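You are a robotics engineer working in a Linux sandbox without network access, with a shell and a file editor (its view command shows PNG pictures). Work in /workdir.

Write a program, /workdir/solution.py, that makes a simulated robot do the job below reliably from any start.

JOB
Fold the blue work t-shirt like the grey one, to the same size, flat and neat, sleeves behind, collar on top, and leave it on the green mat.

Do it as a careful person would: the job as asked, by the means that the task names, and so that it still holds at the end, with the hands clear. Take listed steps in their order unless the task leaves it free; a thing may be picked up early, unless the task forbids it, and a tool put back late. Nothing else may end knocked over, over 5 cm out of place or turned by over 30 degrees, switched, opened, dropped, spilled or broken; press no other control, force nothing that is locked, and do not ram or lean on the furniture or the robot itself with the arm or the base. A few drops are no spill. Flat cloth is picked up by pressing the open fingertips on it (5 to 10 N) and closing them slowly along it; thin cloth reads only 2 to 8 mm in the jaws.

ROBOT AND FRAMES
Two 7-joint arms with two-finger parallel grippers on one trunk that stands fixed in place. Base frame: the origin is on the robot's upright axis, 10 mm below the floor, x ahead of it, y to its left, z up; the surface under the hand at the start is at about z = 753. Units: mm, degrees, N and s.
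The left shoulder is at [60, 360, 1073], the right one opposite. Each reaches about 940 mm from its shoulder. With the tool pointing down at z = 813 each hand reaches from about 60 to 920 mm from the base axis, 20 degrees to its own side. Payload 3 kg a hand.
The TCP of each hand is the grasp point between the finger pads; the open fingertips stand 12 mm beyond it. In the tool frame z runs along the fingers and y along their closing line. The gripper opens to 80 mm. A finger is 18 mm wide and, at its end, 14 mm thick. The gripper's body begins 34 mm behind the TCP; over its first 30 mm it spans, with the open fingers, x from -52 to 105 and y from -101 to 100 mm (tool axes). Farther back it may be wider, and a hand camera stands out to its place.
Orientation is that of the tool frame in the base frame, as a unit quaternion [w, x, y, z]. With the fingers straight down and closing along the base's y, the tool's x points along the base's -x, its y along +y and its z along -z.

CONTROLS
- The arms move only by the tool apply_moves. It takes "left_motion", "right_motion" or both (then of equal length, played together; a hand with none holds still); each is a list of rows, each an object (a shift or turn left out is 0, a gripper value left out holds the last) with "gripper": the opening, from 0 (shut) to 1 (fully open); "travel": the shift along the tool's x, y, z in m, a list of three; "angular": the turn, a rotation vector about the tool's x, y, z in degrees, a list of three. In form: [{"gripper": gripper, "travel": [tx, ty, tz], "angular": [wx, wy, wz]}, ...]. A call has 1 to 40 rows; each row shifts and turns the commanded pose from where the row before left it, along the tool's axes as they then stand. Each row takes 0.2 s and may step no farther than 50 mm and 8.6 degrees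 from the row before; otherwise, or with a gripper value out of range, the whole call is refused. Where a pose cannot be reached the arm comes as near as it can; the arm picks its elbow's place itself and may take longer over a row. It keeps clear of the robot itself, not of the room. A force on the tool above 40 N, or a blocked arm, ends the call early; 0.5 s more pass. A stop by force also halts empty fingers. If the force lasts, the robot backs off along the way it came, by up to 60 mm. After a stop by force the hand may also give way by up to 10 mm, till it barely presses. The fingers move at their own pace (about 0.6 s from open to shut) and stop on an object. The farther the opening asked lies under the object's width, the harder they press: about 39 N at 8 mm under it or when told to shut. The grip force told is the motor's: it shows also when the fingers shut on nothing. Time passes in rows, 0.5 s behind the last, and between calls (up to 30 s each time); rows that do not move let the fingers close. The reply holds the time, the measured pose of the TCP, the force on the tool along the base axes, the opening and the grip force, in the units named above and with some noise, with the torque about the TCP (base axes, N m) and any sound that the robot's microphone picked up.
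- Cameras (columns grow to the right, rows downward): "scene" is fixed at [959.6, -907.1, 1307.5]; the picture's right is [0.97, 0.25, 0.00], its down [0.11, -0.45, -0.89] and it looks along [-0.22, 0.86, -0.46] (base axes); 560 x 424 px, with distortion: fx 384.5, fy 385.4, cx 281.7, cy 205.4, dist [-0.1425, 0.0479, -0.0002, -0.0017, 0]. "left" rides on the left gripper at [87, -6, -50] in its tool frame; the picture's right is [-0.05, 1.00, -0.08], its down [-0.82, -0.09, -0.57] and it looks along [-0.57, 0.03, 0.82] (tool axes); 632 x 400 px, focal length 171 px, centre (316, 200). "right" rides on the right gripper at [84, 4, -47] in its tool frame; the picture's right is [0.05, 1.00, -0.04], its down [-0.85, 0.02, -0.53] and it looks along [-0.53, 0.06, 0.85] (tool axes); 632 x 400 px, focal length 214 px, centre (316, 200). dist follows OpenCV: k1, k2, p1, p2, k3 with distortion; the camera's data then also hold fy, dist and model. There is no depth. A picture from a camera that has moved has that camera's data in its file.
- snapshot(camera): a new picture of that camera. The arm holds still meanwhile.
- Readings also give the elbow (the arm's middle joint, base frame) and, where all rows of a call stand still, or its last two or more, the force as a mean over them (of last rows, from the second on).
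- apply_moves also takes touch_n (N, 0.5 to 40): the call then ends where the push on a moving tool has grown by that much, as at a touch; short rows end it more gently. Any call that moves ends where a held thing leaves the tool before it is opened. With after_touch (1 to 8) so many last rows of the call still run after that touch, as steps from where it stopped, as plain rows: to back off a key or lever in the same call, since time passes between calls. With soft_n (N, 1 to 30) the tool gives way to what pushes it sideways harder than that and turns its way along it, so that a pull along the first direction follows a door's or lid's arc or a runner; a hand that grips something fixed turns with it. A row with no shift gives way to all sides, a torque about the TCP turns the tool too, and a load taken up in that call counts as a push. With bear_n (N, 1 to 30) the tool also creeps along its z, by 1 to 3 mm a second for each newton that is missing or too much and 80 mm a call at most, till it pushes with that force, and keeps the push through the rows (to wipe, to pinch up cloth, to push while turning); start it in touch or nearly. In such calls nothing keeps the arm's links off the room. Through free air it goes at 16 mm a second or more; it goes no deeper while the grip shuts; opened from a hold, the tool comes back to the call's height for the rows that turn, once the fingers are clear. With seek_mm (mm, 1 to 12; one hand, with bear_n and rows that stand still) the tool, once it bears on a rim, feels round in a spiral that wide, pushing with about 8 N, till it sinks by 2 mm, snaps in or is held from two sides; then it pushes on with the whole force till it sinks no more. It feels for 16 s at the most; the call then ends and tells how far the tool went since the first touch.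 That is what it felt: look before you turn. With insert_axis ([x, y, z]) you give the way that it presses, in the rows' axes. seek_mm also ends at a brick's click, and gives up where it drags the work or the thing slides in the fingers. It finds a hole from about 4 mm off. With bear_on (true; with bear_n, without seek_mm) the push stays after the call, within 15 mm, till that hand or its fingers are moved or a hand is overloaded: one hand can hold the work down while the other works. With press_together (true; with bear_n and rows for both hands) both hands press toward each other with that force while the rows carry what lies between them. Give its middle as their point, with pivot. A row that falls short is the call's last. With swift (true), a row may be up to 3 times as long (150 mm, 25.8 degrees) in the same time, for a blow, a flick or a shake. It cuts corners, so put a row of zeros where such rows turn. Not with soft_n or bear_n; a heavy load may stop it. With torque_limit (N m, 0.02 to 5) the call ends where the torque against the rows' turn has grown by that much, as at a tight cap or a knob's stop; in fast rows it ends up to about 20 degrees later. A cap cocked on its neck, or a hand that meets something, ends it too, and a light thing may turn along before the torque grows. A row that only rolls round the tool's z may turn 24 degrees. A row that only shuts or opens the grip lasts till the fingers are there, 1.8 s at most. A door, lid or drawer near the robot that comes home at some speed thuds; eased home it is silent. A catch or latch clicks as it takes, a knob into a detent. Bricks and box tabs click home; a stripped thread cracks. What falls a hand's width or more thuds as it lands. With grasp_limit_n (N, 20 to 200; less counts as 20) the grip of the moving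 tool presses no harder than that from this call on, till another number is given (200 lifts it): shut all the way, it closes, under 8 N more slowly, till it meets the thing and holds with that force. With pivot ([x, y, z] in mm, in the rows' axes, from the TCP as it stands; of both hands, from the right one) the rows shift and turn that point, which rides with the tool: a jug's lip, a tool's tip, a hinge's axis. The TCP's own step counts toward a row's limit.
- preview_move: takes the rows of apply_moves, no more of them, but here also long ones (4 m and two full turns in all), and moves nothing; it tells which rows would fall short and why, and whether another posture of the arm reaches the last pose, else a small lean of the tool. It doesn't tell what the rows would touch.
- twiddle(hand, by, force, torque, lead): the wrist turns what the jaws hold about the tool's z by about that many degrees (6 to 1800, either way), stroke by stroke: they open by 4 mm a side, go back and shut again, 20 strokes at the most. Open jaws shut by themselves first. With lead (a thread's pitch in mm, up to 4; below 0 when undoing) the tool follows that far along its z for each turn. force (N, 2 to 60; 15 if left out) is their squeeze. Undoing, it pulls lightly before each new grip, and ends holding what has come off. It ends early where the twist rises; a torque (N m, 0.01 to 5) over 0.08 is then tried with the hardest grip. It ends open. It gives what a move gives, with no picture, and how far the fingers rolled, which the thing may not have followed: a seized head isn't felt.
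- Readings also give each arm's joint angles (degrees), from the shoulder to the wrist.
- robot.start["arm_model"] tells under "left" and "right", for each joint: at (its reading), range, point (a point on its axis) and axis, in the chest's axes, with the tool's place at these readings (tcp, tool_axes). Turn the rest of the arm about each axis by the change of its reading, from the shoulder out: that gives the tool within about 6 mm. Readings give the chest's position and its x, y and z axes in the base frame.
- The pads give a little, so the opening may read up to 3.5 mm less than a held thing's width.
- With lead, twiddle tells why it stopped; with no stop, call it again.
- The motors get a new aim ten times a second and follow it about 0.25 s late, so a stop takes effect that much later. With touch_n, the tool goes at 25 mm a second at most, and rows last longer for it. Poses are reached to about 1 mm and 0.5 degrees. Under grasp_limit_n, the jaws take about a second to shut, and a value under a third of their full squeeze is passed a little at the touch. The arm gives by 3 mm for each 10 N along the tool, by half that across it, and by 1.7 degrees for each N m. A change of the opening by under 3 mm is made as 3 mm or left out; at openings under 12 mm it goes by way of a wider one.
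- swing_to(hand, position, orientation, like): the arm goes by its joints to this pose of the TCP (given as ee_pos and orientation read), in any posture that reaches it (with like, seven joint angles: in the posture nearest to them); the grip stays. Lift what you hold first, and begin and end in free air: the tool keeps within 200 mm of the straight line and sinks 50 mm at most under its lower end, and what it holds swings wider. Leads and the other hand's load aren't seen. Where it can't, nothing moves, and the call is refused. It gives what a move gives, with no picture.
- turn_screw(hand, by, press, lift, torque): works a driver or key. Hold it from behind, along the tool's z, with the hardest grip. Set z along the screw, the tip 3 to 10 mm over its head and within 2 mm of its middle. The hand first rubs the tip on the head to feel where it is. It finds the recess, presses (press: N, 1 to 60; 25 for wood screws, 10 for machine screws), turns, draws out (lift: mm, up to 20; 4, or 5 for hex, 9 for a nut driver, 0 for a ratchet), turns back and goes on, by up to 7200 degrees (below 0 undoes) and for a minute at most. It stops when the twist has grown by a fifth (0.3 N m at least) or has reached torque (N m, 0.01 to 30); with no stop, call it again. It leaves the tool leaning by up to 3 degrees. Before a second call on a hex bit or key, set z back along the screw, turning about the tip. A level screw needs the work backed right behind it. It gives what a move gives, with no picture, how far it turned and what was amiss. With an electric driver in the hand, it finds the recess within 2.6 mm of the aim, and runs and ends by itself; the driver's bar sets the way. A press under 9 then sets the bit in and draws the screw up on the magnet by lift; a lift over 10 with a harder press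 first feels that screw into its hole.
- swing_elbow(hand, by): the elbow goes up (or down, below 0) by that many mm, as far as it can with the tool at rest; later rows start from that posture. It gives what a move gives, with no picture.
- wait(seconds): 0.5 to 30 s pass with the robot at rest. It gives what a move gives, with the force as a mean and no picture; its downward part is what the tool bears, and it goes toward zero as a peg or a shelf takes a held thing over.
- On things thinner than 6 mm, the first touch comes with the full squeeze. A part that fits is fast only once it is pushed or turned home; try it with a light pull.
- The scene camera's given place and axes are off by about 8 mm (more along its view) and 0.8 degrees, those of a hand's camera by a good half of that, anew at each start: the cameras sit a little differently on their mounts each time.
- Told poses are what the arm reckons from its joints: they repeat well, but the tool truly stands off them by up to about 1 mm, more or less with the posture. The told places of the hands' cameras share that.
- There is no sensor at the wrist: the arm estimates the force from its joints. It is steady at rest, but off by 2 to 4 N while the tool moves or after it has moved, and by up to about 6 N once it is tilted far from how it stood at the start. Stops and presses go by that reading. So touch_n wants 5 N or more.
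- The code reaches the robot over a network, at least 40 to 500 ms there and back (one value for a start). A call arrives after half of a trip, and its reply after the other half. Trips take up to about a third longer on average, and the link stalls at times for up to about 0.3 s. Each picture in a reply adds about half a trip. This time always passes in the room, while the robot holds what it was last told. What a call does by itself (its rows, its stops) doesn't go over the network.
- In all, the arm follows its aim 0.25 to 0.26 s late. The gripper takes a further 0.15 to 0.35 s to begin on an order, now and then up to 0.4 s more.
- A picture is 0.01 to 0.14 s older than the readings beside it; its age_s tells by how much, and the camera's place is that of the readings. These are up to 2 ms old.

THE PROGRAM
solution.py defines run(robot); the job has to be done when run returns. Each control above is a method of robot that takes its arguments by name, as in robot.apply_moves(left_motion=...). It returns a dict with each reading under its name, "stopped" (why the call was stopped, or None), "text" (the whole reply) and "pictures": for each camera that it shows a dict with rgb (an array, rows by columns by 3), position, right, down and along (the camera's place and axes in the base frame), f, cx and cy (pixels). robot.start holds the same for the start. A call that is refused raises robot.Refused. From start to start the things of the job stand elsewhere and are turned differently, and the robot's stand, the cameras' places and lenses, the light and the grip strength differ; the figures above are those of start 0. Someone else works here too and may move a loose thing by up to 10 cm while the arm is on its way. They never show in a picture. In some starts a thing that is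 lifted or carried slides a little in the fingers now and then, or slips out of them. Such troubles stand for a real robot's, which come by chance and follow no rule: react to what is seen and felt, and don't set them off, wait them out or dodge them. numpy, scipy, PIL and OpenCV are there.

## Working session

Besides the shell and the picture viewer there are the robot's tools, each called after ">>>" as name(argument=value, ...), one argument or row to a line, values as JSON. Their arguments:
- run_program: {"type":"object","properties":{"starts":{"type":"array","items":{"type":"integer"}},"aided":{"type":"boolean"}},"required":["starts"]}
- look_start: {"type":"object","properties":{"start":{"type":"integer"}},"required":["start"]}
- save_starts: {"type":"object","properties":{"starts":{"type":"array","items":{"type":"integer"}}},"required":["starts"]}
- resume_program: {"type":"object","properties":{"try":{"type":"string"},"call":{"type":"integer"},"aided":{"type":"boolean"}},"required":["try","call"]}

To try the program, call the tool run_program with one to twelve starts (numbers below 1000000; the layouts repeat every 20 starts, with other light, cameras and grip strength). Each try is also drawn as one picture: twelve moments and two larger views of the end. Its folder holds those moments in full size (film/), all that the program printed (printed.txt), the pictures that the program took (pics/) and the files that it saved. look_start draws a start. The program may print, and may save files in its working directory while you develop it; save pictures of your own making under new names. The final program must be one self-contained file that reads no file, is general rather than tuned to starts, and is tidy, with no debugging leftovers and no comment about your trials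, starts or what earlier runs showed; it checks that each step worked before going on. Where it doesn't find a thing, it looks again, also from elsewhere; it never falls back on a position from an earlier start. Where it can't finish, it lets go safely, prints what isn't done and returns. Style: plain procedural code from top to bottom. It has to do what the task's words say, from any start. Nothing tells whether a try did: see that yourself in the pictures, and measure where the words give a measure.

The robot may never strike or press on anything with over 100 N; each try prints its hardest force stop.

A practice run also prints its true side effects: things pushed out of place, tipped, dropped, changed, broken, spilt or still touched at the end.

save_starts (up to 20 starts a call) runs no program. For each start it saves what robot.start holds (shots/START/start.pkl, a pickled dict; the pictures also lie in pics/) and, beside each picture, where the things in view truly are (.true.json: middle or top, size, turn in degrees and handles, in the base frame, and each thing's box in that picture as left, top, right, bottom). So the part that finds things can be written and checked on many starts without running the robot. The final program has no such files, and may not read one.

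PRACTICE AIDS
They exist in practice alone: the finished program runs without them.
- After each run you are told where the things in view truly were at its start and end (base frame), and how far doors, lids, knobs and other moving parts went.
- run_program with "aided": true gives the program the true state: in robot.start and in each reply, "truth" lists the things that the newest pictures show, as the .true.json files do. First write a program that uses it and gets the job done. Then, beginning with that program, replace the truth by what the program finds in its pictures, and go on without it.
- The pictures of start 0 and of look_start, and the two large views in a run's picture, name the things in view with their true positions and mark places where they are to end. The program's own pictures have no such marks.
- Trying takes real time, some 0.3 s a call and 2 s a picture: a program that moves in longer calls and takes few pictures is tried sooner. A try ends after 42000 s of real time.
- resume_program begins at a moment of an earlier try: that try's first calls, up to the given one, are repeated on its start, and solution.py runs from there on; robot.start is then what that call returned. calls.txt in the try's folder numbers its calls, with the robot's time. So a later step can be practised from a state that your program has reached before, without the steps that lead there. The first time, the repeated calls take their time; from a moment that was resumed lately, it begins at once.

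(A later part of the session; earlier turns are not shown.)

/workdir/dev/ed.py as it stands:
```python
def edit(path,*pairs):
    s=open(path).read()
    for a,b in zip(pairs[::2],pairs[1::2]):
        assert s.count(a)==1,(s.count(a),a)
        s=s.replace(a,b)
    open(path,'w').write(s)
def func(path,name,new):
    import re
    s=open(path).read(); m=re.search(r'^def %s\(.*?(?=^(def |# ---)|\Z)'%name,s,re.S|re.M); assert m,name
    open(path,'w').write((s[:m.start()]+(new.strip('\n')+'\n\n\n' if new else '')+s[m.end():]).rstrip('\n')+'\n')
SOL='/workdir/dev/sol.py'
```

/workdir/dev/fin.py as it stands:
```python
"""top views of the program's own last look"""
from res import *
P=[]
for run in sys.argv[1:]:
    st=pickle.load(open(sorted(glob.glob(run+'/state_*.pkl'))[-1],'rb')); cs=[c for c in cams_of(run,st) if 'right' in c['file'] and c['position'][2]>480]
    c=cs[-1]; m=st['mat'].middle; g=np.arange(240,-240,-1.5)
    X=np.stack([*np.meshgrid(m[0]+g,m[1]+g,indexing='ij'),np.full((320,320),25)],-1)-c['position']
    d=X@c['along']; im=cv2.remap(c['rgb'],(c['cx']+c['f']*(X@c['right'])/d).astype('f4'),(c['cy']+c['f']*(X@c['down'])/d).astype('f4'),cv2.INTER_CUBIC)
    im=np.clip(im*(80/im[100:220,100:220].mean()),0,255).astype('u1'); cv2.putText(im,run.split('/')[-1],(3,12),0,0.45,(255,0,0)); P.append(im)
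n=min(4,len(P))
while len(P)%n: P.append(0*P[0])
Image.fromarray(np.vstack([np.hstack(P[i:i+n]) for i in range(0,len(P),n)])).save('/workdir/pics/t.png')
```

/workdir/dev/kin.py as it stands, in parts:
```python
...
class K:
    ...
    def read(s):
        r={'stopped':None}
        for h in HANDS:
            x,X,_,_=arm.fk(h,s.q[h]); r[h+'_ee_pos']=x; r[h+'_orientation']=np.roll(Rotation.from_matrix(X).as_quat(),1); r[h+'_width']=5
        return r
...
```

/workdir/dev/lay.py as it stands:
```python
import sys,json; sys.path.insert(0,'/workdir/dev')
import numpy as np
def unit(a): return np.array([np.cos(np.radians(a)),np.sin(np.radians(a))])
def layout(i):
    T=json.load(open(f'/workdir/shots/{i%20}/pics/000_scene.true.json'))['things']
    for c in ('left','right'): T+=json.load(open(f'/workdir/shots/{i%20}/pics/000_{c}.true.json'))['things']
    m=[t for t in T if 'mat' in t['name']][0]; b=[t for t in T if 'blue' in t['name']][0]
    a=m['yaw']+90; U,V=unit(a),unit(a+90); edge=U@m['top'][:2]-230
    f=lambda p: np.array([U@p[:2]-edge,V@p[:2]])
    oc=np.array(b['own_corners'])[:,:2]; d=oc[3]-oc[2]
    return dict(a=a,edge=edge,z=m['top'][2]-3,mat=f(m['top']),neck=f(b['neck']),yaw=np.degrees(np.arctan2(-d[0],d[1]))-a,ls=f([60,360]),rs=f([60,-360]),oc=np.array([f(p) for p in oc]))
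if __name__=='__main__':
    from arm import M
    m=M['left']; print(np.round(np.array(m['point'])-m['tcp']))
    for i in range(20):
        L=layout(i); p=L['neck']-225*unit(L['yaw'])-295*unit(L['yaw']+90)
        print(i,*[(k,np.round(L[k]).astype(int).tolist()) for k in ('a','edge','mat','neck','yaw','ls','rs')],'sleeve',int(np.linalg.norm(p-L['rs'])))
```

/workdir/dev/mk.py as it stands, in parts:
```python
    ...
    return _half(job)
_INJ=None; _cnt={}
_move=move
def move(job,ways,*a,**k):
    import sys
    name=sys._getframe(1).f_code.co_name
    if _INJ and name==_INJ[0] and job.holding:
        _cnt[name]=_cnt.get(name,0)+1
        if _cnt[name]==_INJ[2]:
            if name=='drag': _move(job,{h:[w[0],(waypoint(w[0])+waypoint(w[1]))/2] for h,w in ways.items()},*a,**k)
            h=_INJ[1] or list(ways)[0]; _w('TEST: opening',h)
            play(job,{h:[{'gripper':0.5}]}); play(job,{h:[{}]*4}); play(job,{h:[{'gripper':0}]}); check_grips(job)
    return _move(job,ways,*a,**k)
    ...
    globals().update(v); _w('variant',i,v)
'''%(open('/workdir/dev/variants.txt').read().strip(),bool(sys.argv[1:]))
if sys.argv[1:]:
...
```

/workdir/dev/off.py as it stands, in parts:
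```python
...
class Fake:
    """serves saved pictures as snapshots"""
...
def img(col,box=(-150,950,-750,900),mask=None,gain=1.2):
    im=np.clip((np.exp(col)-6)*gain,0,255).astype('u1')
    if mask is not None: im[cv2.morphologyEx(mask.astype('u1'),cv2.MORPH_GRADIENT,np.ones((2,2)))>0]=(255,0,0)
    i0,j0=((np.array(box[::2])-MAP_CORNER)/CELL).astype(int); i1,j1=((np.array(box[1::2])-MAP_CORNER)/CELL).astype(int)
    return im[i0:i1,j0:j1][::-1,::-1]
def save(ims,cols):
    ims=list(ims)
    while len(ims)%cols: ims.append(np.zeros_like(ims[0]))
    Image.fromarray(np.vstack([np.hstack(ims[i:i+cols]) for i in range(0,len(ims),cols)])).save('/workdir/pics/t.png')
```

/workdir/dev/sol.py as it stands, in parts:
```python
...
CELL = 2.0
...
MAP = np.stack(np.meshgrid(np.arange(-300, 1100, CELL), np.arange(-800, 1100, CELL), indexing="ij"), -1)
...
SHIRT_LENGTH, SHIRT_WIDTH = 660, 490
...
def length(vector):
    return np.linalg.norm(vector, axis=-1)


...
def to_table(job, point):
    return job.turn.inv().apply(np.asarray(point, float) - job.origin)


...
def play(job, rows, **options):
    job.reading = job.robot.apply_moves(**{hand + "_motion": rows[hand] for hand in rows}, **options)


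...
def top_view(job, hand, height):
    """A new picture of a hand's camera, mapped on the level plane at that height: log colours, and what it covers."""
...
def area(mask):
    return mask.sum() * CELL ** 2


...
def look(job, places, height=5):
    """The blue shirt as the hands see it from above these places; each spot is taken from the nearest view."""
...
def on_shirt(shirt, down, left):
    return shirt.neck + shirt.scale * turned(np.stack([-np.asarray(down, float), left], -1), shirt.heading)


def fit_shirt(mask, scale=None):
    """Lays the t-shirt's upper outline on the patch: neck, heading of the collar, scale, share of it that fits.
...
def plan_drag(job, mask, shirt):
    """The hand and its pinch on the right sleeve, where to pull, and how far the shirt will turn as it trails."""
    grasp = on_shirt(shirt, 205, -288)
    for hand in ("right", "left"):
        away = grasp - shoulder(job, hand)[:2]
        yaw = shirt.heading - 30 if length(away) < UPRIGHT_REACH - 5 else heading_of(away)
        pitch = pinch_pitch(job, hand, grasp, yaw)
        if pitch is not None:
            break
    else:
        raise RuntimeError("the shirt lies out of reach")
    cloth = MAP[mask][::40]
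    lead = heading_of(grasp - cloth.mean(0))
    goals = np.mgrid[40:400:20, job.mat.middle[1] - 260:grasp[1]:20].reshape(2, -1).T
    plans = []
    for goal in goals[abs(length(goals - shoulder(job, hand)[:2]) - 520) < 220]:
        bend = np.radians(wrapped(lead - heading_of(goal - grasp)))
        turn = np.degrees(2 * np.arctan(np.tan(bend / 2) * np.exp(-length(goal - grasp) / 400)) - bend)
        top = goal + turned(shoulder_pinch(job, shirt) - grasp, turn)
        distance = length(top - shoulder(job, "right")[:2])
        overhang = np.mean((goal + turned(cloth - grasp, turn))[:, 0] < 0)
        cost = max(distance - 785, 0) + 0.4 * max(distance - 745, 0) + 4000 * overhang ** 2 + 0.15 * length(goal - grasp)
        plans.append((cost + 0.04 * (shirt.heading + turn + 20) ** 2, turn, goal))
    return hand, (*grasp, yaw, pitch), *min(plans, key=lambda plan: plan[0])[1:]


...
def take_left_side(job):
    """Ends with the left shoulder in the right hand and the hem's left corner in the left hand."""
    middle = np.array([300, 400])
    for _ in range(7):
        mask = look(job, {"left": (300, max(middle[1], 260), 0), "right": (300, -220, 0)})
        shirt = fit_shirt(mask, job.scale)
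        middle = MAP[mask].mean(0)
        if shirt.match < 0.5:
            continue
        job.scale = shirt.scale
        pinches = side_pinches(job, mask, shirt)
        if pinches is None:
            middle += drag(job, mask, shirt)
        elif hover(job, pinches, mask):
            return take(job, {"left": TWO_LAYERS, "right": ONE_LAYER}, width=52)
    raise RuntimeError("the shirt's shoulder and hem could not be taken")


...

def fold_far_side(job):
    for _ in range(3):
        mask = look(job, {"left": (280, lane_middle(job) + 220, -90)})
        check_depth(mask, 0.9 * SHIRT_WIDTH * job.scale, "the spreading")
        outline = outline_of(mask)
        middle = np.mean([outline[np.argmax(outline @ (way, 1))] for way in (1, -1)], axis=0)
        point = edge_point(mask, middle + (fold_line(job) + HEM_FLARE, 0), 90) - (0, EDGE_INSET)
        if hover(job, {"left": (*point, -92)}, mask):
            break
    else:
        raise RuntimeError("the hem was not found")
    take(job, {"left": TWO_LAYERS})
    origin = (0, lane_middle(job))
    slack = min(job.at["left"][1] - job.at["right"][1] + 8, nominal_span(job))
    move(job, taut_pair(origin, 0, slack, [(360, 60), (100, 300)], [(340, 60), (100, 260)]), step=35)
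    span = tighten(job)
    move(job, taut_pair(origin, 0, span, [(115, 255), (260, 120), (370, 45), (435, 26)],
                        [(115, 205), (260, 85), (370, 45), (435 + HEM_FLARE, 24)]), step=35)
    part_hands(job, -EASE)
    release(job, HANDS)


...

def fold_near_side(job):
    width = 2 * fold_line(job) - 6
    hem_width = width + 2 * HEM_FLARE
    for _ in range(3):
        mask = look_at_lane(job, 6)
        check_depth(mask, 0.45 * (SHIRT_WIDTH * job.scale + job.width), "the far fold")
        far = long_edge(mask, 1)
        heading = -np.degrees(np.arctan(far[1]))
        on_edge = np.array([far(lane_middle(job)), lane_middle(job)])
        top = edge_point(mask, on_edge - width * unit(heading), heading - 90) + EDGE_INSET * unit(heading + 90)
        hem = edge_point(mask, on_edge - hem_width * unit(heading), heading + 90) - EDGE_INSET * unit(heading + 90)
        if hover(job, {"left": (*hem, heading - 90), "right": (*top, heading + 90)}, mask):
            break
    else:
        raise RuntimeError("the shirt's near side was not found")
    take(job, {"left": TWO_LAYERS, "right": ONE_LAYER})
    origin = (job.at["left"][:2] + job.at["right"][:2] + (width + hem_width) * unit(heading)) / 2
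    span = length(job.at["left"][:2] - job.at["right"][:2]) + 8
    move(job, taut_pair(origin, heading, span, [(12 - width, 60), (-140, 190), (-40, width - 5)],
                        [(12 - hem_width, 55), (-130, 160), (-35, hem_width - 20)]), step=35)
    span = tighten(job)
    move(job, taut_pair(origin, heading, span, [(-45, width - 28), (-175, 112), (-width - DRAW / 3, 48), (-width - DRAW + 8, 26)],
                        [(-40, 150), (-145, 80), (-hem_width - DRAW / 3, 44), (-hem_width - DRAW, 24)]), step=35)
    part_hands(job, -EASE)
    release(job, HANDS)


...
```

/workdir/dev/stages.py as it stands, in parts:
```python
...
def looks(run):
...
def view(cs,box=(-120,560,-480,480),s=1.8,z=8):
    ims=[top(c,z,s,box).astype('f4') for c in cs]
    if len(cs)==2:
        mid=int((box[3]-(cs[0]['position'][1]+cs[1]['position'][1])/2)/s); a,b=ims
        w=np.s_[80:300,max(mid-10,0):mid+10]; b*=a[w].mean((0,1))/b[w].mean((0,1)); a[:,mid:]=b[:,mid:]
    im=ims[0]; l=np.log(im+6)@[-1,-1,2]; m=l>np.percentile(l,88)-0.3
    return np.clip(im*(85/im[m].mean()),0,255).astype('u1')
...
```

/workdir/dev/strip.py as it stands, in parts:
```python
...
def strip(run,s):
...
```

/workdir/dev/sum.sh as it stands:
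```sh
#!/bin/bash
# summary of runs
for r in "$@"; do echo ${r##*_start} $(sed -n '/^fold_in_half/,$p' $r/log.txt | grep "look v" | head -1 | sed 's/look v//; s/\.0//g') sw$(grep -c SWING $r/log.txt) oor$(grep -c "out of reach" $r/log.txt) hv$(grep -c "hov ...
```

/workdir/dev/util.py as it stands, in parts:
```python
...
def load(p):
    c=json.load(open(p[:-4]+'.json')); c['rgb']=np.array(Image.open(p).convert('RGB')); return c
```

View /workdir/runs/039_start121/film.png

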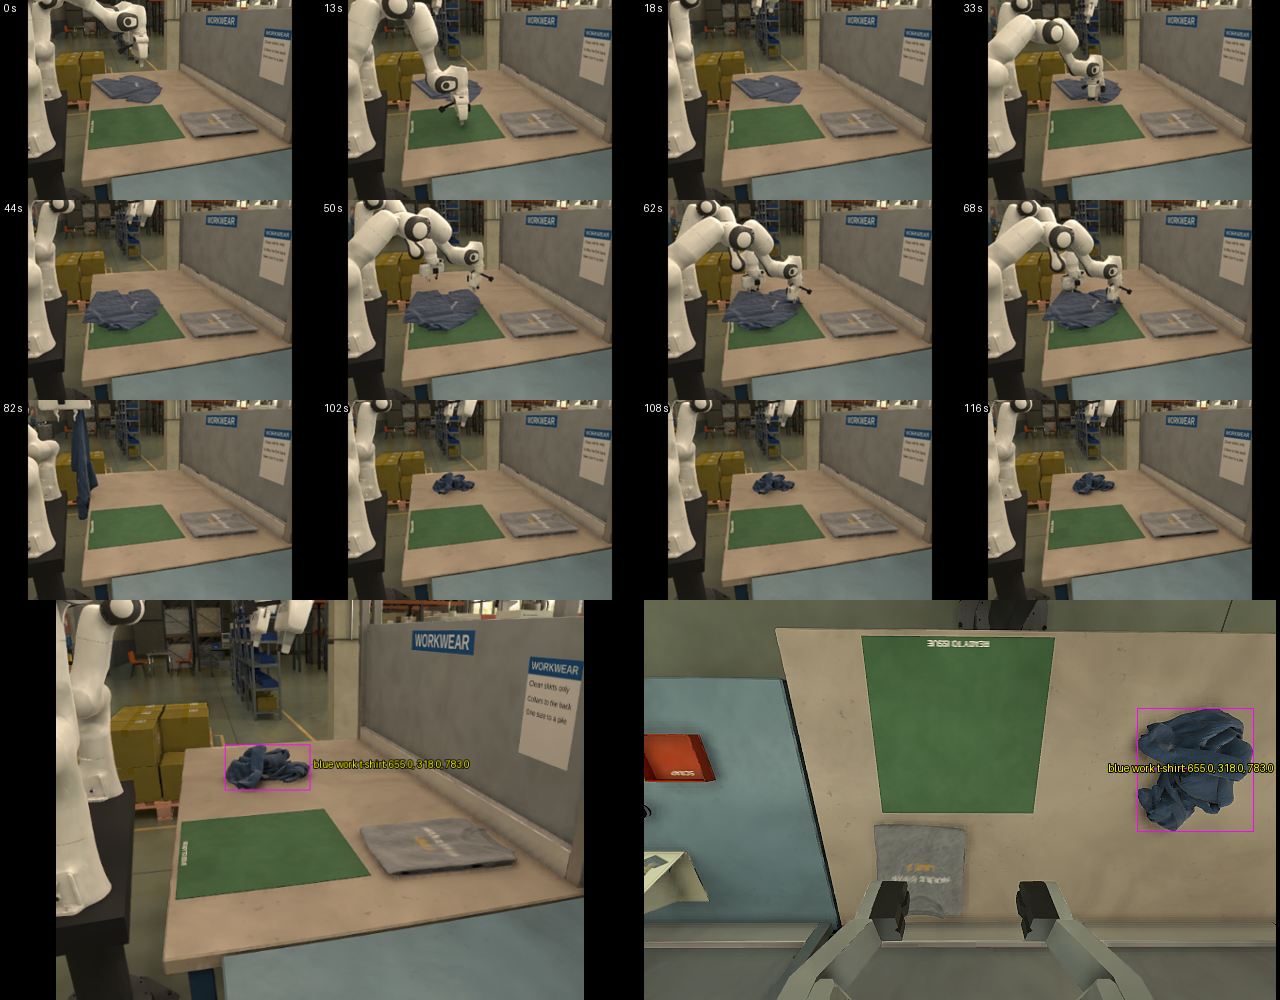

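```bash
cd /workdir; grep -h "^ fit" runs/03[24678]_*/log.txt | awk '{print $NF}' | sort -n | awk '{a[NR]=$1} END{print NR, a[1],a[2],a[3],a[5],a[10],a[int(NR/2)]}'; cat > dev/t_area.py <<'EOF'
from off import *
import pickle
sol.unwind=lambda *a:None
for run in sys.argv[1:]:
    st=pickle.load(open(sorted(glob.glob(run+'/state_*.pkl'))[-1],'rb'))
    pics=[f for f in sorted(glob.glob(run+'/pics/*.png')) if 'scene' not in f and '/000_' not in f]; k=0; out=[]
    for l in open(run+'/log.txt'):
        if ' snap ' in l: k+=1
        if l.startswith(' fit') and len(out)<4:
            job=SimpleNamespace(reading={},**st); job.robot=Fake(job); job.robot.q={'left':[pics[k-2]]*2,'right':[pics[k-1]]*2}
            v=to_table(job,load(pics[k-2])['position'])[1]
            m=look(job,{'left':(300,v,0),'right':(300,-220,0)}); out.append('%.2f/%s'%(area(m)/660/490,l.split()[-1]))
    print(run.split('start')[1],*out,end='; ')
EOF
python3 dev/t_area.py runs/03[678]_*; echo; echo; python3 dev/t_area.py runs/039*
```

```text
120 0.70 0.75 0.77 0.81 0.83 0.98
60 0.78/0.99 0.73/1.00; 62 0.78/0.97 0.75/0.98; 63 0.77/0.99 0.69/0.81; 64 0.77/1.00 0.69/0.97; 65 0.77/0.90 0.71/1.00; 66 0.76/0.99 0.69/0.97; 67 0.75/1.00 0.74/1.00; 69 0.78/0.98 0.71/0.77; 70 0.78/0.92 0.73/1.00; 76 0.78/0.70 0.74/1.00; 78 0.79/0.96 0.72/1.00; 79 0.80/0.94 0.76/1.00; 80 0.76/0.99 0.63/0.95; 81 0.78/0.98 0.70/0.87; 83 0.77/1.00 0.72/0.98; 85 0.80/0.97 0.67/0.92; 90 0.81/1.00 0.74/1.00; 91 0.79/1.00 0.76/1.00; 92 0.76/0.99 0.74/1.00; 93 0.78/0.84 0.68/1.00; 94 0.77/0.97 0.69/0.95; 95 0.76/1.00 0.70/1.00; 98 0.76/0.99 0.72/0.85; 99 0.80/0.77 0.74/0.97; 100 0.76/0.84 0.73/1.00; 102 0.76/0.92 0.75/0.81; 104 0.80/1.00 0.73/0.98; 106 0.77/0.85 0.72/0.94; 107 0.80/0.81 0.77/1.00; 109 0.77/1.00 0.67/0.97; 110 0.76/0.88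 0.73/1.00; 112 0.77/0.75 0.76/0.92; 116 0.78/0.81 0.73/1.00; 117 0.74/0.93 0.69/1.00; 118 0.75/0.95 0.71/0.87; 119 0.78/0.99 0.76/1.00; 

121 0.77/0.99 0.72/0.90 0.14/0.35 0.14/0.44; 122 0.79/0.99 0.74/0.97 0.13/0.35 0.13/0.37; 123 0.79/0.78 0.73/0.90 0.28/0.63 0.18/0.50; 124 0.78/1.00 0.73/0.95 0.33/0.69; 126 0.75/0.87 0.70/1.00 0.28/0.44 0.28/0.50; 127 0.77/0.92 0.76/1.00; 128 0.76/0.96 0.70/1.00; 134 0.75/0.97 0.70/0.89 0.28/0.52; 
```

```bash
cd /workdir/dev; cat > /tmp/e.py <<'EOF'
from ed import *
edit(SOL,'''        if shirt.match < 0.5:''','''        if shirt.match < 0.5 or area(mask) < 0.48 * SHIRT_LENGTH * SHIRT_WIDTH:''')
s=open('mk.py').read()
s=s.replace("_INJ=None;","_INJ=('drag',None,1);")
open('mk.py','w').write(s)
open('variants.txt','w').write('{}')
EOF
PYTHONPATH=. python3 /tmp/e.py; python3 mk.py; sed -i "s/_INJ=('drag',None,1);/_INJ=None;/" mk.py
```

```text
(no output)
```

>>> run_program(
  starts=[120,131,133,137],
  aided=true,
)

```text
start 120: the program ran to its end; ended at 235 s after 133 calls; force stops 0; side effects: none; picture: runs/040_start120/film.png
truly, at the start (base frame, mm): green mat top [629.0, -207.0, 753.0], turned -80.0 degrees; blue work t-shirt middle [614.0, 452.0, 753.0], its own corners (two of the hem, then the upper outer ends) [[422.0, 732.0, 752.0], [751.0, 368.0, 758.0], [799.0, 99.0, 751.0], [674.0, 812.0, 751.0]], the middle of its top edge [866.0, 478.0, 752.0], 75% lying open
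truly, at the end (base frame, mm): green mat top [629.0, -207.0, 753.0], turned -80.0 degrees; blue work t-shirt middle [609.0, -218.0, 767.0], its own corners (two of the hem, then the upper outer ends) [[675.0, -103.0, 769.0], [760.0, -292.0, 764.0], [671.0, -141.0, 773.0], [689.0, -204.0, 758.0]], the middle of its top edge [781.0, -209.0, 755.0], 28% lying open
folded shirt: 279 x 359 mm, grey one: 282 x 349 mm

start 131: the program ran to its end; ended at 240 s after 122 calls; force stops 0; side effects: none; picture: runs/040_start131/film.png
truly, at the start (base frame, mm): green mat top [485.0, -396.0, 737.0], turned -96.0 degrees; blue work t-shirt middle [606.0, 297.0, 738.0], its own corners (two of the hem, then the upper outer ends) [[503.0, 620.0, 736.0], [714.0, 177.0, 742.0], [684.0, -94.0, 735.0], [767.0, 625.0, 735.0]], the middle of its top edge [856.0, 251.0, 736.0], 75% lying open
truly, at the end (base frame, mm): green mat top [485.0, -396.0, 737.0], turned -96.0 degrees; blue work t-shirt middle [474.0, -388.0, 750.0], its own corners (two of the hem, then the upper outer ends) [[595.0, -388.0, 749.0], [594.0, -518.0, 745.0], [570.0, -368.0, 757.0], [585.0, -419.0, 743.0]], the middle of its top edge [645.0, -423.0, 740.0], 30% lying open
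folded shirt: 313 x 357 mm, grey one: 287 x 354 mm

start 133: the program ran to its end; ended at 266 s after 126 calls; force stops 0; side effects: none; picture: runs/040_start133/film.png
truly, at the start (base frame, mm): green mat top [574.0, -372.0, 737.0], turned -90.0 degrees; blue work t-shirt middle [634.0, 320.0, 738.0], its own corners (two of the hem, then the upper outer ends) [[473.0, 618.0, 736.0], [762.0, 222.0, 742.0], [782.0, -50.0, 735.0], [731.0, 672.0, 735.0]], the middle of its top edge [888.0, 321.0, 736.0], 75% lying open
truly, at the end (base frame, mm): green mat top [574.0, -372.0, 737.0], turned -90.0 degrees; blue work t-shirt middle [539.0, -333.0, 750.0], its own corners (two of the hem, then the upper outer ends) [[681.0, -299.0, 743.0], [728.0, -471.0, 755.0], [589.0, -361.0, 772.0], [612.0, -365.0, 746.0]], the middle of its top edge [704.0, -341.0, 739.0], 27% lying open
folded shirt: 296 x 339 mm, grey one: 286 x 355 mm

start 137: the program ran to its end; ended at 253 s after 129 calls; force stops 0; side effects: none; picture: runs/040_start137/film.png
truly, at the start (base frame, mm): green mat top [587.0, -120.0, 734.0], turned -76.0 degrees; blue work t-shirt middle [524.0, 547.0, 735.0], its own corners (two of the hem, then the upper outer ends) [[289.0, 791.0, 733.0], [673.0, 487.0, 739.0], [765.0, 230.0, 732.0], [523.0, 912.0, 732.0]], the middle of its top edge [768.0, 615.0, 733.0], 75% lying open
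truly, at the end (base frame, mm): green mat top [587.0, -120.0, 734.0], turned -76.0 degrees; blue work t-shirt middle [582.0, -127.0, 747.0], its own corners (two of the hem, then the upper outer ends) [[683.0, -48.0, 737.0], [711.0, -132.0, 742.0], [692.0, -97.0, 744.0], [651.0, -99.0, 747.0]], the middle of its top edge [758.0, -91.0, 736.0], 28% lying open
folded shirt: 278 x 354 mm, grey one: 281 x 348 mm
```

```bash
cd /workdir; for s in 120 131; do grep -A4 "^TEST" runs/040_start$s/log.txt | sed 's/ j[-0-9,]*//g' | cut -c1-150; done; grep -c TEST runs/039_start127/log.txt; head -1 runs/039_start127/log.txt; dev/sum.sh runs/040*; python3 dev/fin.py runs/040* 
```

```text
TEST: opening right
  21 t=39.4 r[224, -229, 37] F[2, 1, 2] w40.5/0
  22 t=40.8 r[224, -229, 37] F[2, 1, 2] w40.5/0
  23 t=42.0 r[224, -229, 37] F[2, 1, 2] w3.5/45
  24 t=47.9 r[81, -482, 24] F[2, 2, 3] w3.5/45
TEST: opening right
  21 t=44.6 r[218, -100, 34] F[0, -1, 0] w39.8/0
  22 t=46.0 r[218, -100, 34] F[0, -1, 0] w39.8/0
  23 t=47.4 r[218, -100, 34] F[0, -1, 0] w3.5/29
  24 t=51.6 r[120, -258, 25] F[0, 0, 2] w3.5/29
0
variant 10 {}
120 -422 280 206+234 198+246 184+256 184+242 188+230 sw0 oor0 hv0 | 3.5/43, 3.8/45 3.0/23, 3.5/31 3.0/22, 3.0/40 3.5/29, 5.9/45 3.8/45, 6.2/27
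131 -296 382 184+250 184+246 182+236 178+234 174+230 sw1 oor0 hv0 | 3.8/27, 4.2/29 4.5/8, 4.2/20 4.2/8, 3.8/29 2.5/26, 7.0/20 6.8/20
133 -354 354 182+252 182+252 170+246 164+242 156+254 sw2 oor0 hv0 | 4.2/38, 3.6/34 3.2/26, 3.4/38 3.2/26, 3.4/32 2.8/26, 8.4/40 6.6/32
137 -334 332 194+240 192+242 190+232 186+238 188+242 sw1 oor0 hv0 | 5.7/16, 4.6/16 3.0/22, 4.2/21 3.0/22, 3.8/19 2.7/15, 7.2/15 7.2/16
```

View /workdir/pics/t.png

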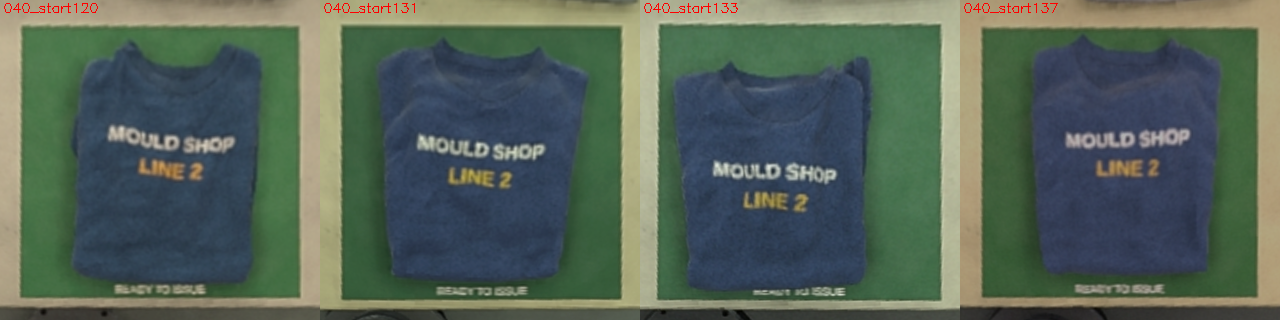

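```bash
cd /workdir; cat > dev/t_len.py <<'EOF'
import glob,re,numpy as np
R=[]
for r in sorted(glob.glob('runs/03[478]_*')+glob.glob('runs/04[0-9]_*')):
    t=open(r+'/printed.txt').read(); m=re.search(r'shirt: (\d+) x (\d+) mm, grey one: (\d+) x (\d+)',t)
    if not m or not glob.glob(r+'/log.txt'): continue
    w,l,W,L=map(int,m.groups()); n=int(r[5:8]); drop=L+(11 if n>38 else 6 if n>34 else 0)
    log=open(r+'/log.txt').read(); log=log[log.index('\nfold_in_half'):]
    i=log.index('look v'); a,b=map(float,log[i:].split()[2:4])
    tr=[x for x in log[:i].split('\n') if 'TRUTH' in x]
    if not tr: continue
    P=np.array(re.findall(r'\[(-?\d+), (-?\d+), -?\d+\]',tr[-1]),float)
    fin=[x for x in log.split('\n') if 'TRUTH' in x][-1]; Q=np.array(re.findall(r'\[(-?\d+), (-?\d+), -?\d+\]',fin),float)
    j=log[:log.find('pat_flat')].rindex(' -> pinch'); last=log[:j].strip().split('\n')[-1]; H=np.array(re.findall(r'[lr]\[(-?\d+), (-?\d+), -?\d+\]',last),float)
    rel=[x for x in log[j:].split('\n') if re.search(r'w(39|40)\.\d/',x)][0]; E=np.array(re.findall(r'[lr]\[(-?\d+), (-?\d+), -?\d+\]',rel),float)
    R.append([int(r.split('start')[1])%20,n,drop,l-drop,b-a,P[:2,1].mean()-P[4,1],P[4,1]-a,H[:,1].mean()-P[4,1]-drop,Q[4,0]-E[:,0].mean()-(H[:,1].mean()-P[4,1]),H[:,1].mean()-a-drop,w])
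R=np.array(R); R=R[np.argsort(R[:,0],kind='stable')]
print('lay run drop l-drop striplen truelen neck-tip pinch-neck-drop shrink aim w'); 
for x in R: print(*np.int_(x))
print(R.mean(0).round(),R.std(0).round(1)); print(np.corrcoef(R.T)[3].round(2))
EOF
python3 dev/t_len.py | paste - - | column -t -s$'\t'
```

```text
bash: column: command not found
```

```bash
cd /workdir; python3 dev/t_len.py | paste - -
```

```text
lay run drop l-drop striplen truelen neck-tip pinch-neck-drop shrink aim w	0 37 364 -4 700 617 47 -56 -10 -9 320
0 38 360 -8 676 644 17 -18 -32 -1 292	0 40 360 -1 702 602 45 -46 -9 -1 279
1 34 354 -4 688 641 25 -29 -20 -4 282	1 37 368 -10 692 658 16 -16 -32 0 308
2 38 359 -11 684 648 26 -24 -28 1 293	3 37 355 4 672 616 23 -21 -17 1 283
4 38 356 2 684 633 21 -22 -24 -1 273	5 37 369 -6 688 633 27 -26 -20 1 306
6 38 365 -3 700 650 18 -21 -29 -3 300	7 38 366 -3 682 636 23 -18 -28 4 280
8 34 363 -3 684 642 28 -31 -18 -3 294	9 38 353 -5 678 639 27 -26 -17 1 278
10 34 353 -7 680 625 35 -35 -12 0 305	10 37 358 -6 728 606 54 -54 -17 0 297
10 38 362 -11 684 638 29 -24 -31 5 280	11 34 363 -11 682 663 19 -21 -41 -2 278
11 37 364 -22 698 655 25 -26 -34 -1 310	11 40 365 -8 678 644 17 -20 -32 -3 313
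12 34 354 -11 692 645 37 -37 -31 0 297	12 37 372 -2 680 657 20 -20 -38 0 322
12 38 362 -10 696 663 19 -24 -36 -5 294	13 34 349 -19 682 643 25 -28 -31 -3 290
13 37 360 -26 702 656 21 -21 -40 0 288	13 40 366 -27 708 667 31 -36 -43 -5 296
14 34 362 -10 670 654 14 -21 -27 -7 308	14 37 357 -1 686 617 35 -34 -18 1 288
15 34 360 -10 672 645 17 -20 -28 -3 288	15 37 351 -11 684 649 21 -21 -24 0 282
16 34 361 -11 672 664 14 -25 -30 -11 294	16 38 362 -6 664 659 10 -14 -33 -4 290
17 34 364 -5 670 631 13 -24 -23 -11 300	17 38 360 -8 674 641 24 -24 -26 0 290
17 40 359 -5 666 648 16 -16 -25 0 278	18 37 351 -6 662 641 17 -27 -16 -10 311
18 38 363 -11 672 644 21 -17 -35 4 295	19 34 354 -19 690 652 23 -32 -34 -9 296
19 37 375 -5 652 634 6 -12 -24 -6 299	19 38 357 -17 674 649 22 -19 -35 3 292
[ 11.  37. 360.  -9. 683. 643.  24. -26. -27.  -2. 294.] [ 5.9  1.9  5.7  6.8 14.1 15.3  9.7  9.6  8.5  4.  11.9]	[-0.37  0.07  0.06  1.   -0.26 -0.57  0.06 -0.03  0.66  0.07 -0.11]
```

```bash
cd /workdir/dev; cat > /tmp/e.py <<'EOF'
s=open('mk.py').read()
s=s.replace("_INJ=None;","_INJ=('drag',None,1);").replace("play(job,{h:[{}]*4});","play(job,{h:[{'travel':[0,0,-0.015]}]*4});")
open('mk.py','w').write(s)
EOF
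python3 /tmp/e.py; python3 mk.py; sed -i "s/_INJ=('drag',None,1);/_INJ=None;/" mk.py
```

```text
(no output)
```

>>> run_program(
  starts=[140,125,130,136],
  aided=true,
)

```text
start 140: the program ran to its end; ended at 244 s after 139 calls; force stops 0; side effects: none; picture: runs/041_start140/film.png
truly, at the start (base frame, mm): green mat top [629.0, -207.0, 753.0], turned -80.0 degrees; blue work t-shirt middle [614.0, 451.0, 753.0], its own corners (two of the hem, then the upper outer ends) [[423.0, 731.0, 752.0], [751.0, 367.0, 758.0], [799.0, 99.0, 751.0], [674.0, 812.0, 751.0]], the middle of its top edge [866.0, 478.0, 752.0], 75% lying open
truly, at the end (base frame, mm): green mat top [629.0, -207.0, 753.0], turned -80.0 degrees; blue work t-shirt middle [612.0, -213.0, 766.0], its own corners (two of the hem, then the upper outer ends) [[714.0, -166.0, 770.0], [751.0, -232.0, 759.0], [703.0, -180.0, 758.0], [673.0, -167.0, 774.0]], the middle of its top edge [782.0, -177.0, 755.0], 28% lying open
trouble: the cloth slipped from the right hand
folded shirt: 286 x 362 mm, grey one: 283 x 359 mm

start 125: the program ran to its end; ended at 146 s after 90 calls; force stops 0; side effects: none; picture: runs/041_start125/film.png
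truly, at the start (base frame, mm): green mat top [595.0, -70.0, 741.0], turned -75.0 degrees; blue work t-shirt middle [506.0, 561.0, 742.0], its own corners (two of the hem, then the upper outer ends) [[301.0, 831.0, 740.0], [647.0, 484.0, 746.0], [709.0, 218.0, 739.0], [548.0, 924.0, 739.0]], the middle of its top edge [756.0, 600.0, 740.0], 75% lying open
truly, at the end (base frame, mm): green mat top [595.0, -70.0, 741.0], turned -75.0 degrees; blue work t-shirt middle [519.0, 303.0, 743.0], its own corners (two of the hem, then the upper outer ends) [[431.0, 630.0, 741.0], [621.0, 176.0, 748.0], [575.0, -35.0, 742.0], [695.0, 619.0, 740.0]], the middle of its top edge [759.0, 240.0, 740.0], 71% lying open
trouble: the cloth slipped from the left hand
trouble: the cloth slipped from the right hand
trouble: the cloth slipped from the right hand
not done: folding the left side behind; folding the right side behind; folding it in half on the mat; leaving it flat, neat and of the right size

start 130: the program ran to its end; ended at 295 s after 154 calls; force stops 0; side effects: none; picture: runs/041_start130/film.png
truly, at the start (base frame, mm): green mat top [618.0, -238.0, 735.0], turned -87.0 degrees; blue work t-shirt middle [674.0, 413.0, 735.0], its own corners (two of the hem, then the upper outer ends) [[489.0, 697.0, 734.0], [810.0, 326.0, 740.0], [852.0, 57.0, 733.0], [742.0, 772.0, 733.0]], the middle of its top edge [927.0, 435.0, 733.0], 75% lying open
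truly, at the end (base frame, mm): green mat top [618.0, -238.0, 735.0], turned -87.0 degrees; blue work t-shirt middle [598.0, -230.0, 747.0], its own corners (two of the hem, then the upper outer ends) [[712.0, -180.0, 746.0], [734.0, -293.0, 750.0], [696.0, -208.0, 756.0], [673.0, -252.0, 739.0]], the middle of its top edge [768.0, -213.0, 736.0], 28% lying open
trouble: the cloth slipped from the left hand
folded shirt: 282 x 352 mm, grey one: 284 x 352 mm

start 136: the program ran to its end; ended at 245 s after 141 calls; force stops 0; side effects: none; picture: runs/041_start136/film.png
truly, at the start (base frame, mm): green mat top [634.0, -279.0, 739.0], turned -81.0 degrees; blue work t-shirt middle [604.0, 394.0, 739.0], its own corners (two of the hem, then the upper outer ends) [[445.0, 693.0, 738.0], [731.0, 295.0, 744.0], [749.0, 23.0, 737.0], [704.0, 745.0, 737.0]], the middle of its top edge [857.0, 392.0, 737.0], 75% lying open
truly, at the end (base frame, mm): green mat top [634.0, -279.0, 739.0], turned -81.0 degrees; blue work t-shirt middle [618.0, -287.0, 754.0], its own corners (two of the hem, then the upper outer ends) [[715.0, -253.0, 758.0], [765.0, -325.0, 756.0], [684.0, -239.0, 771.0], [712.0, -305.0, 754.0]], the middle of its top edge [787.0, -269.0, 740.0], 28% lying open
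trouble: the cloth slipped from the right hand
folded shirt: 282 x 352 mm, grey one: 286 x 355 mm
```

```bash
cd /workdir; sed -n '/^take_left_side/,$p' runs/041_start125/log.txt | grep "fit\|-> hover\|TEST\|-> pinch" -B1 | grep -v "^--\|snap\|-> pinch" | sed 's/ j[-0-9,]*//g' | cut -c1-200 | head -20; ls runs/041_start125/pics; python3 - <<'EOF'
import sys; sys.path.insert(0,'dev')
from off import *
import pickle
sol.unwind=lambda *a:None
P=[]
for run in ['runs/041_start125','runs/041_start130','runs/041_start140']:
    st=pickle.load(open(sorted(glob.glob(run+'/state_*.pkl'))[-1],'rb'))
    pics=[f for f in sorted(glob.glob(run+'/pics/*.png')) if 'scene' not in f and '/000_' not in f]; k=0; n=0
    for l in open(run+'/log.txt'):
        if ' snap ' in l: k+=1
        if l.startswith(' fit'):
            n+=1
            if n!=2: continue
            job=SimpleNamespace(reading={},**st); job.robot=Fake(job); job.robot.q={'left':[pics[k-2]]*3,'right':[pics[k-1]]*3}
            v=to_table(job,load(pics[k-2])['position'])[1]
            m=look(job,{'left':(300,v,0),'right':(300,-220,0)}); sh=fit_shirt(m,job.scale); g=on_shirt(sh,205,-288)
            P.append(img(top_view(job,'left',5)[0],(-100,700,-300,600),m^(length(MAP-g)<5)))
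save(P,3)
EOF
```

```text
 look v 24.0 772.0 272+174 142+388 100+448 56+466 330+106
 fit [548. 396.] -0.9 1.006 1.00
 -> hover True {'left': [343.0, 111.0, 100.0, -31.0, 0.0, 0.0], 'right': [300.0, -220.0, 490.0, 0.0, -15.0, 0.0]} {'left': [337.0, 109.0, -31.0, 0.0]}
  19 t=39.3 l[343, 112, 16] F[2, -1, 0] w4.3/38
  20 t=41.7 l[192, -122, 34] F[0, 1, -1] w4.3/38
TEST: opening left
 look v -186.0 492.0 176+180 40+412 54+454 72+436 90+156
 fit [460.  39.] -25.7 1.006 1.00
 -> hover True {'left': [300.0, 400.0, 490.0, 0.0, -15.0, 0.0], 'right': [146.0, -133.0, 100.0, -56.0, 0.0, 0.0]} {'right': [149.0, -133.0, -56.0, 0.0]}
  35 t=65.5 r[146, -133, 22] F[0, 1, 0] w0.0/28
  42 t=76.1 r[150, -137, 20] F[0, 2, 1] w0.0/31
  49 t=86.0 r[152, -141, 18] F[-1, 1, 1] w0.0/29
  56 t=96.0 r[155, -145, 16] F[1, 1, 1] w0.0/31
 look v -184.0 492.0 176+180 38+414 54+454 72+436 90+156
 fit [459.  38.] -26.0 1.006 1.00
 -> hover True {'left': [300.0, 400.0, 490.0, 0.0, -15.0, 0.0], 'right': [144.0, -132.0, 100.0, -56.0, 0.0, 0.0]} {'right': [147.0, -132.0, -56.0, 0.0]}
  68 t=114.3 r[144, -133, 21] F[1, 2, 1] w0.0/28
  74 t=122.8 r[148, -138, 20] F[0, 1, 0] w0.0/28
  80 t=131.0 r[150, -141, 20] F[0, 2, 0] w0.0/31
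  87 t=141.7 r[153, -145, 16] F[1, 1, 2] w0.0/31
000_left.json
000_left.png
000_right.json
000_right.png
000_scene.json
000_scene.png
003_right.json
003_right.png
011_right.json
011_right.png
013_right.json
013_right.png
016_left.json
016_left.png
017_right.json
017_right.png
019_left.json
019_left.png
036_left.json
036_left.png
037_right.json
037_right.png
040_right.json
040_right.png
077_left.json
077_left.png
078_right.json
078_right.png
081_right.json
081_right.png
```

View /workdir/pics/t.png

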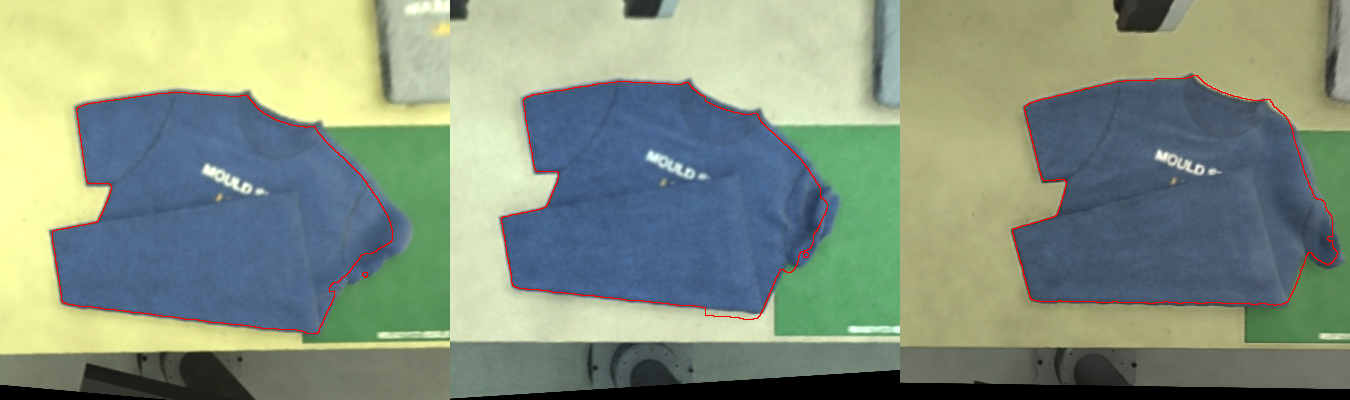

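```bash
cd /workdir/dev; cat > /tmp/e.py <<'EOF'
from ed import *
edit(SOL,'''    grasp = on_shirt(shirt, 205, -288)
''','''    inner = MAP[CELL * ndimage.distance_transform_edt(mask) > 36]
    grasp = inner[np.argmin(length(inner - on_shirt(shirt, 205, -288)))]
''')
s=open('mk.py').read()
s=s.replace("_INJ=None;","_INJ=('drag',None,1);")
open('mk.py','w').write(s)
EOF
PYTHONPATH=. python3 /tmp/e.py; python3 mk.py; sed -i "s/_INJ=('drag',None,1);/_INJ=None;/" mk.py
```

```text
(no output)
```

>>> run_program(
  starts=[125,157,155,143],
  aided=true,
)

```text
start 125: the program ran to its end; ended at 255 s after 139 calls; force stops 0; side effects: none; picture: runs/042_start125/film.png
truly, at the start (base frame, mm): green mat top [595.0, -70.0, 741.0], turned -75.0 degrees; blue work t-shirt middle [506.0, 561.0, 742.0], its own corners (two of the hem, then the upper outer ends) [[301.0, 831.0, 740.0], [647.0, 484.0, 746.0], [709.0, 218.0, 739.0], [548.0, 924.0, 739.0]], the middle of its top edge [756.0, 600.0, 740.0], 75% lying open
truly, at the end (base frame, mm): green mat top [595.0, -70.0, 741.0], turned -75.0 degrees; blue work t-shirt middle [580.0, -74.0, 753.0], its own corners (two of the hem, then the upper outer ends) [[693.0, 17.0, 748.0], [733.0, -122.0, 750.0], [665.0, -15.0, 758.0], [649.0, -79.0, 747.0]], the middle of its top edge [746.0, -30.0, 743.0], 29% lying open
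trouble: the cloth slipped from the left hand
folded shirt: 283 x 358 mm, grey one: 283 x 351 mm

start 157: the program ran to its end; ended at 275 s after 151 calls; force stops 0; side effects: none; picture: runs/042_start157/film.png
truly, at the start (base frame, mm): green mat top [587.0, -120.0, 734.0], turned -76.0 degrees; blue work t-shirt middle [524.0, 547.0, 735.0], its own corners (two of the hem, then the upper outer ends) [[289.0, 791.0, 733.0], [673.0, 487.0, 739.0], [765.0, 230.0, 732.0], [523.0, 912.0, 732.0]], the middle of its top edge [768.0, 615.0, 733.0], 75% lying open
truly, at the end (base frame, mm): green mat top [587.0, -120.0, 734.0], turned -76.0 degrees; blue work t-shirt middle [568.0, -120.0, 745.0], its own corners (two of the hem, then the upper outer ends) [[698.0, -1.0, 741.0], [759.0, -195.0, 743.0], [652.0, -89.0, 746.0], [662.0, -75.0, 741.0]], the middle of its top edge [731.0, -78.0, 736.0], 30% lying open
trouble: the cloth slipped from the left hand
folded shirt: 344 x 347 mm, grey one: 285 x 351 mm
trouble: the folded shirt has not the grey one's size
not done: leaving it flat, neat and of the right size

start 155: the program ran to its end; ended at 304 s after 176 calls; force stops 0; side effects: none; picture: runs/042_start155/film.png
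truly, at the start (base frame, mm): green mat top [519.0, -140.0, 736.0], turned -82.0 degrees; blue work t-shirt middle [497.0, 552.0, 736.0], its own corners (two of the hem, then the upper outer ends) [[312.0, 836.0, 735.0], [632.0, 465.0, 741.0], [674.0, 195.0, 734.0], [566.0, 911.0, 734.0]], the middle of its top edge [749.0, 573.0, 734.0], 75% lying open
truly, at the end (base frame, mm): green mat top [519.0, -140.0, 736.0], turned -82.0 degrees; blue work t-shirt middle [485.0, -158.0, 749.0], its own corners (two of the hem, then the upper outer ends) [[556.0, -6.0, 737.0], [655.0, -285.0, 744.0], [580.0, -199.0, 742.0], [553.0, -111.0, 741.0]], the middle of its top edge [646.0, -125.0, 741.0], 31% lying open
trouble: the cloth slipped from the right hand
folded shirt: 342 x 344 mm, grey one: 280 x 350 mm
trouble: the folded shirt has not the grey one's size
not done: leaving it flat, neat and of the right size

start 143: the program ran to its end; ended at 283 s after 140 calls; force stops 0; side effects: none; picture: runs/042_start143/film.png
truly, at the start (base frame, mm): green mat top [622.0, -221.0, 750.0], turned -77.0 degrees; blue work t-shirt middle [517.0, 462.0, 750.0], its own corners (two of the hem, then the upper outer ends) [[315.0, 734.0, 749.0], [658.0, 383.0, 755.0], [717.0, 117.0, 748.0], [563.0, 824.0, 748.0]], the middle of its top edge [768.0, 498.0, 748.0], 75% lying open
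truly, at the end (base frame, mm): green mat top [622.0, -221.0, 750.0], turned -77.0 degrees; blue work t-shirt middle [598.0, -224.0, 763.0], its own corners (two of the hem, then the upper outer ends) [[723.0, -160.0, 761.0], [751.0, -263.0, 761.0], [658.0, -161.0, 767.0], [664.0, -230.0, 761.0]], the middle of its top edge [763.0, -192.0, 752.0], 28% lying open
trouble: the cloth slipped from the right hand
folded shirt: 281 x 356 mm, grey one: 284 x 350 mm
```

```bash
cd /workdir; dev/sum.sh runs/041* runs/042*; cat > dev/st3.py <<'EOF'
"""looks after spread, far fold, near fold and half fold"""
from stages import *
P=[]
for run in sys.argv[1:]:
    L=looks(run); pick=lambda n,k: [x for x in L if x[0]==n and len(x[2])==k]
    L=[pick('fold_far_side',1)[0],pick('fold_near_side',2)[0],pick('fold_in_half',2)[0],pick('pat_flat',1)[0]]
    v=L[3][2][0]['position'][1]//2.2*2.2
    ims=[view(x[2],(-60,520,-440,480),2.2) for x in L[:3]]+[view(L[3][2],(-60,520,v-231,v+231),2.2)[:,:208]]
    P.append(np.hstack(ims)); cv2.putText(P[-1],run.split('/')[-1],(3,12),0,0.45,(255,0,0))
Image.fromarray(np.vstack(P)).save('/workdir/pics/t.png')
EOF
python3 dev/st3.py runs/042_start157 runs/042_start155 runs/042_start143
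```

```text
125 sw0 oor0 hv0 | 4.3/38, 0.0/28, 0.0/31, 0.0/29, 0.0/31, 0.0/28, 0.0/28, 0.0/31, 0.0/31
130 -344 334 172+256 174+256 172+244 166+240 164+234 sw1 oor0 hv0 | 4.8/27, 4.4/32, 2.8/32 3.2/21, 4.0/26, 3.6/33 3.2/21, 3.6/22 4.4/3, 3.2/32, 7.2/22 6.4/26
136 -386 292 196+244 188+254 180+242 176+236 164+242 sw0 oor0 hv0 | 4.2/38, 4.0/30, 3.9/35 2.4/24, 4.2/34 2.4/25, 3.9/34 2.4/38, 8.2/27 6.2/29
140 -414 272 192+242 188+250 194+248 198+242 198+234 sw0 oor0 hv0 | 4.1/16, 3.3/22, 4.4/19 3.0/21, 3.7/23 3.0/22, 3.7/17 3.7/7, 8.9/22 7.0/10
125 -290 400 184+248 180+254 184+258 182+248 178+250 sw1 oor0 hv0 | 4.3/37, 4.6/37, 3.6/37 2.4/40, 4.3/35 2.4/40, 4.1/11 3.4/38, 7.0/21 7.9/6
143 -430 256 188+240 184+256 182+254 178+256 172+258 sw0 oor0 hv0 | 3.6/26, 4.2/31, 3.6/21 2.5/19, 3.4/25 2.5/20, 3.4/27 3.4/28, 7.3/21 7.8/19
155 -310 400 176+248 190+246 194+258 206+268 216+256 sw1 oor0 hv0 | 3.6/40, 6.5/34, 2.1/35 2.6/29, 3.9/28, 2.9/31 2.3/29, 2.6/45 2.3/29, 3.4/35 2.3/29, 3.1/45 3.4/46, 4.7/32 4.2/45, 4.7/30 8.3/6, 7.3/16
157 -358 334 174+258 172+258 182+252 184+250 186+248 sw1 oor0 hv0 | 5.0/20, 6.9/3, 7.1/4, 6.9/16, 3.8/20 3.9/20, 3.6/20 3.9/20, 3.6/20 3.4/18, 6.0/14 7.6/16
```

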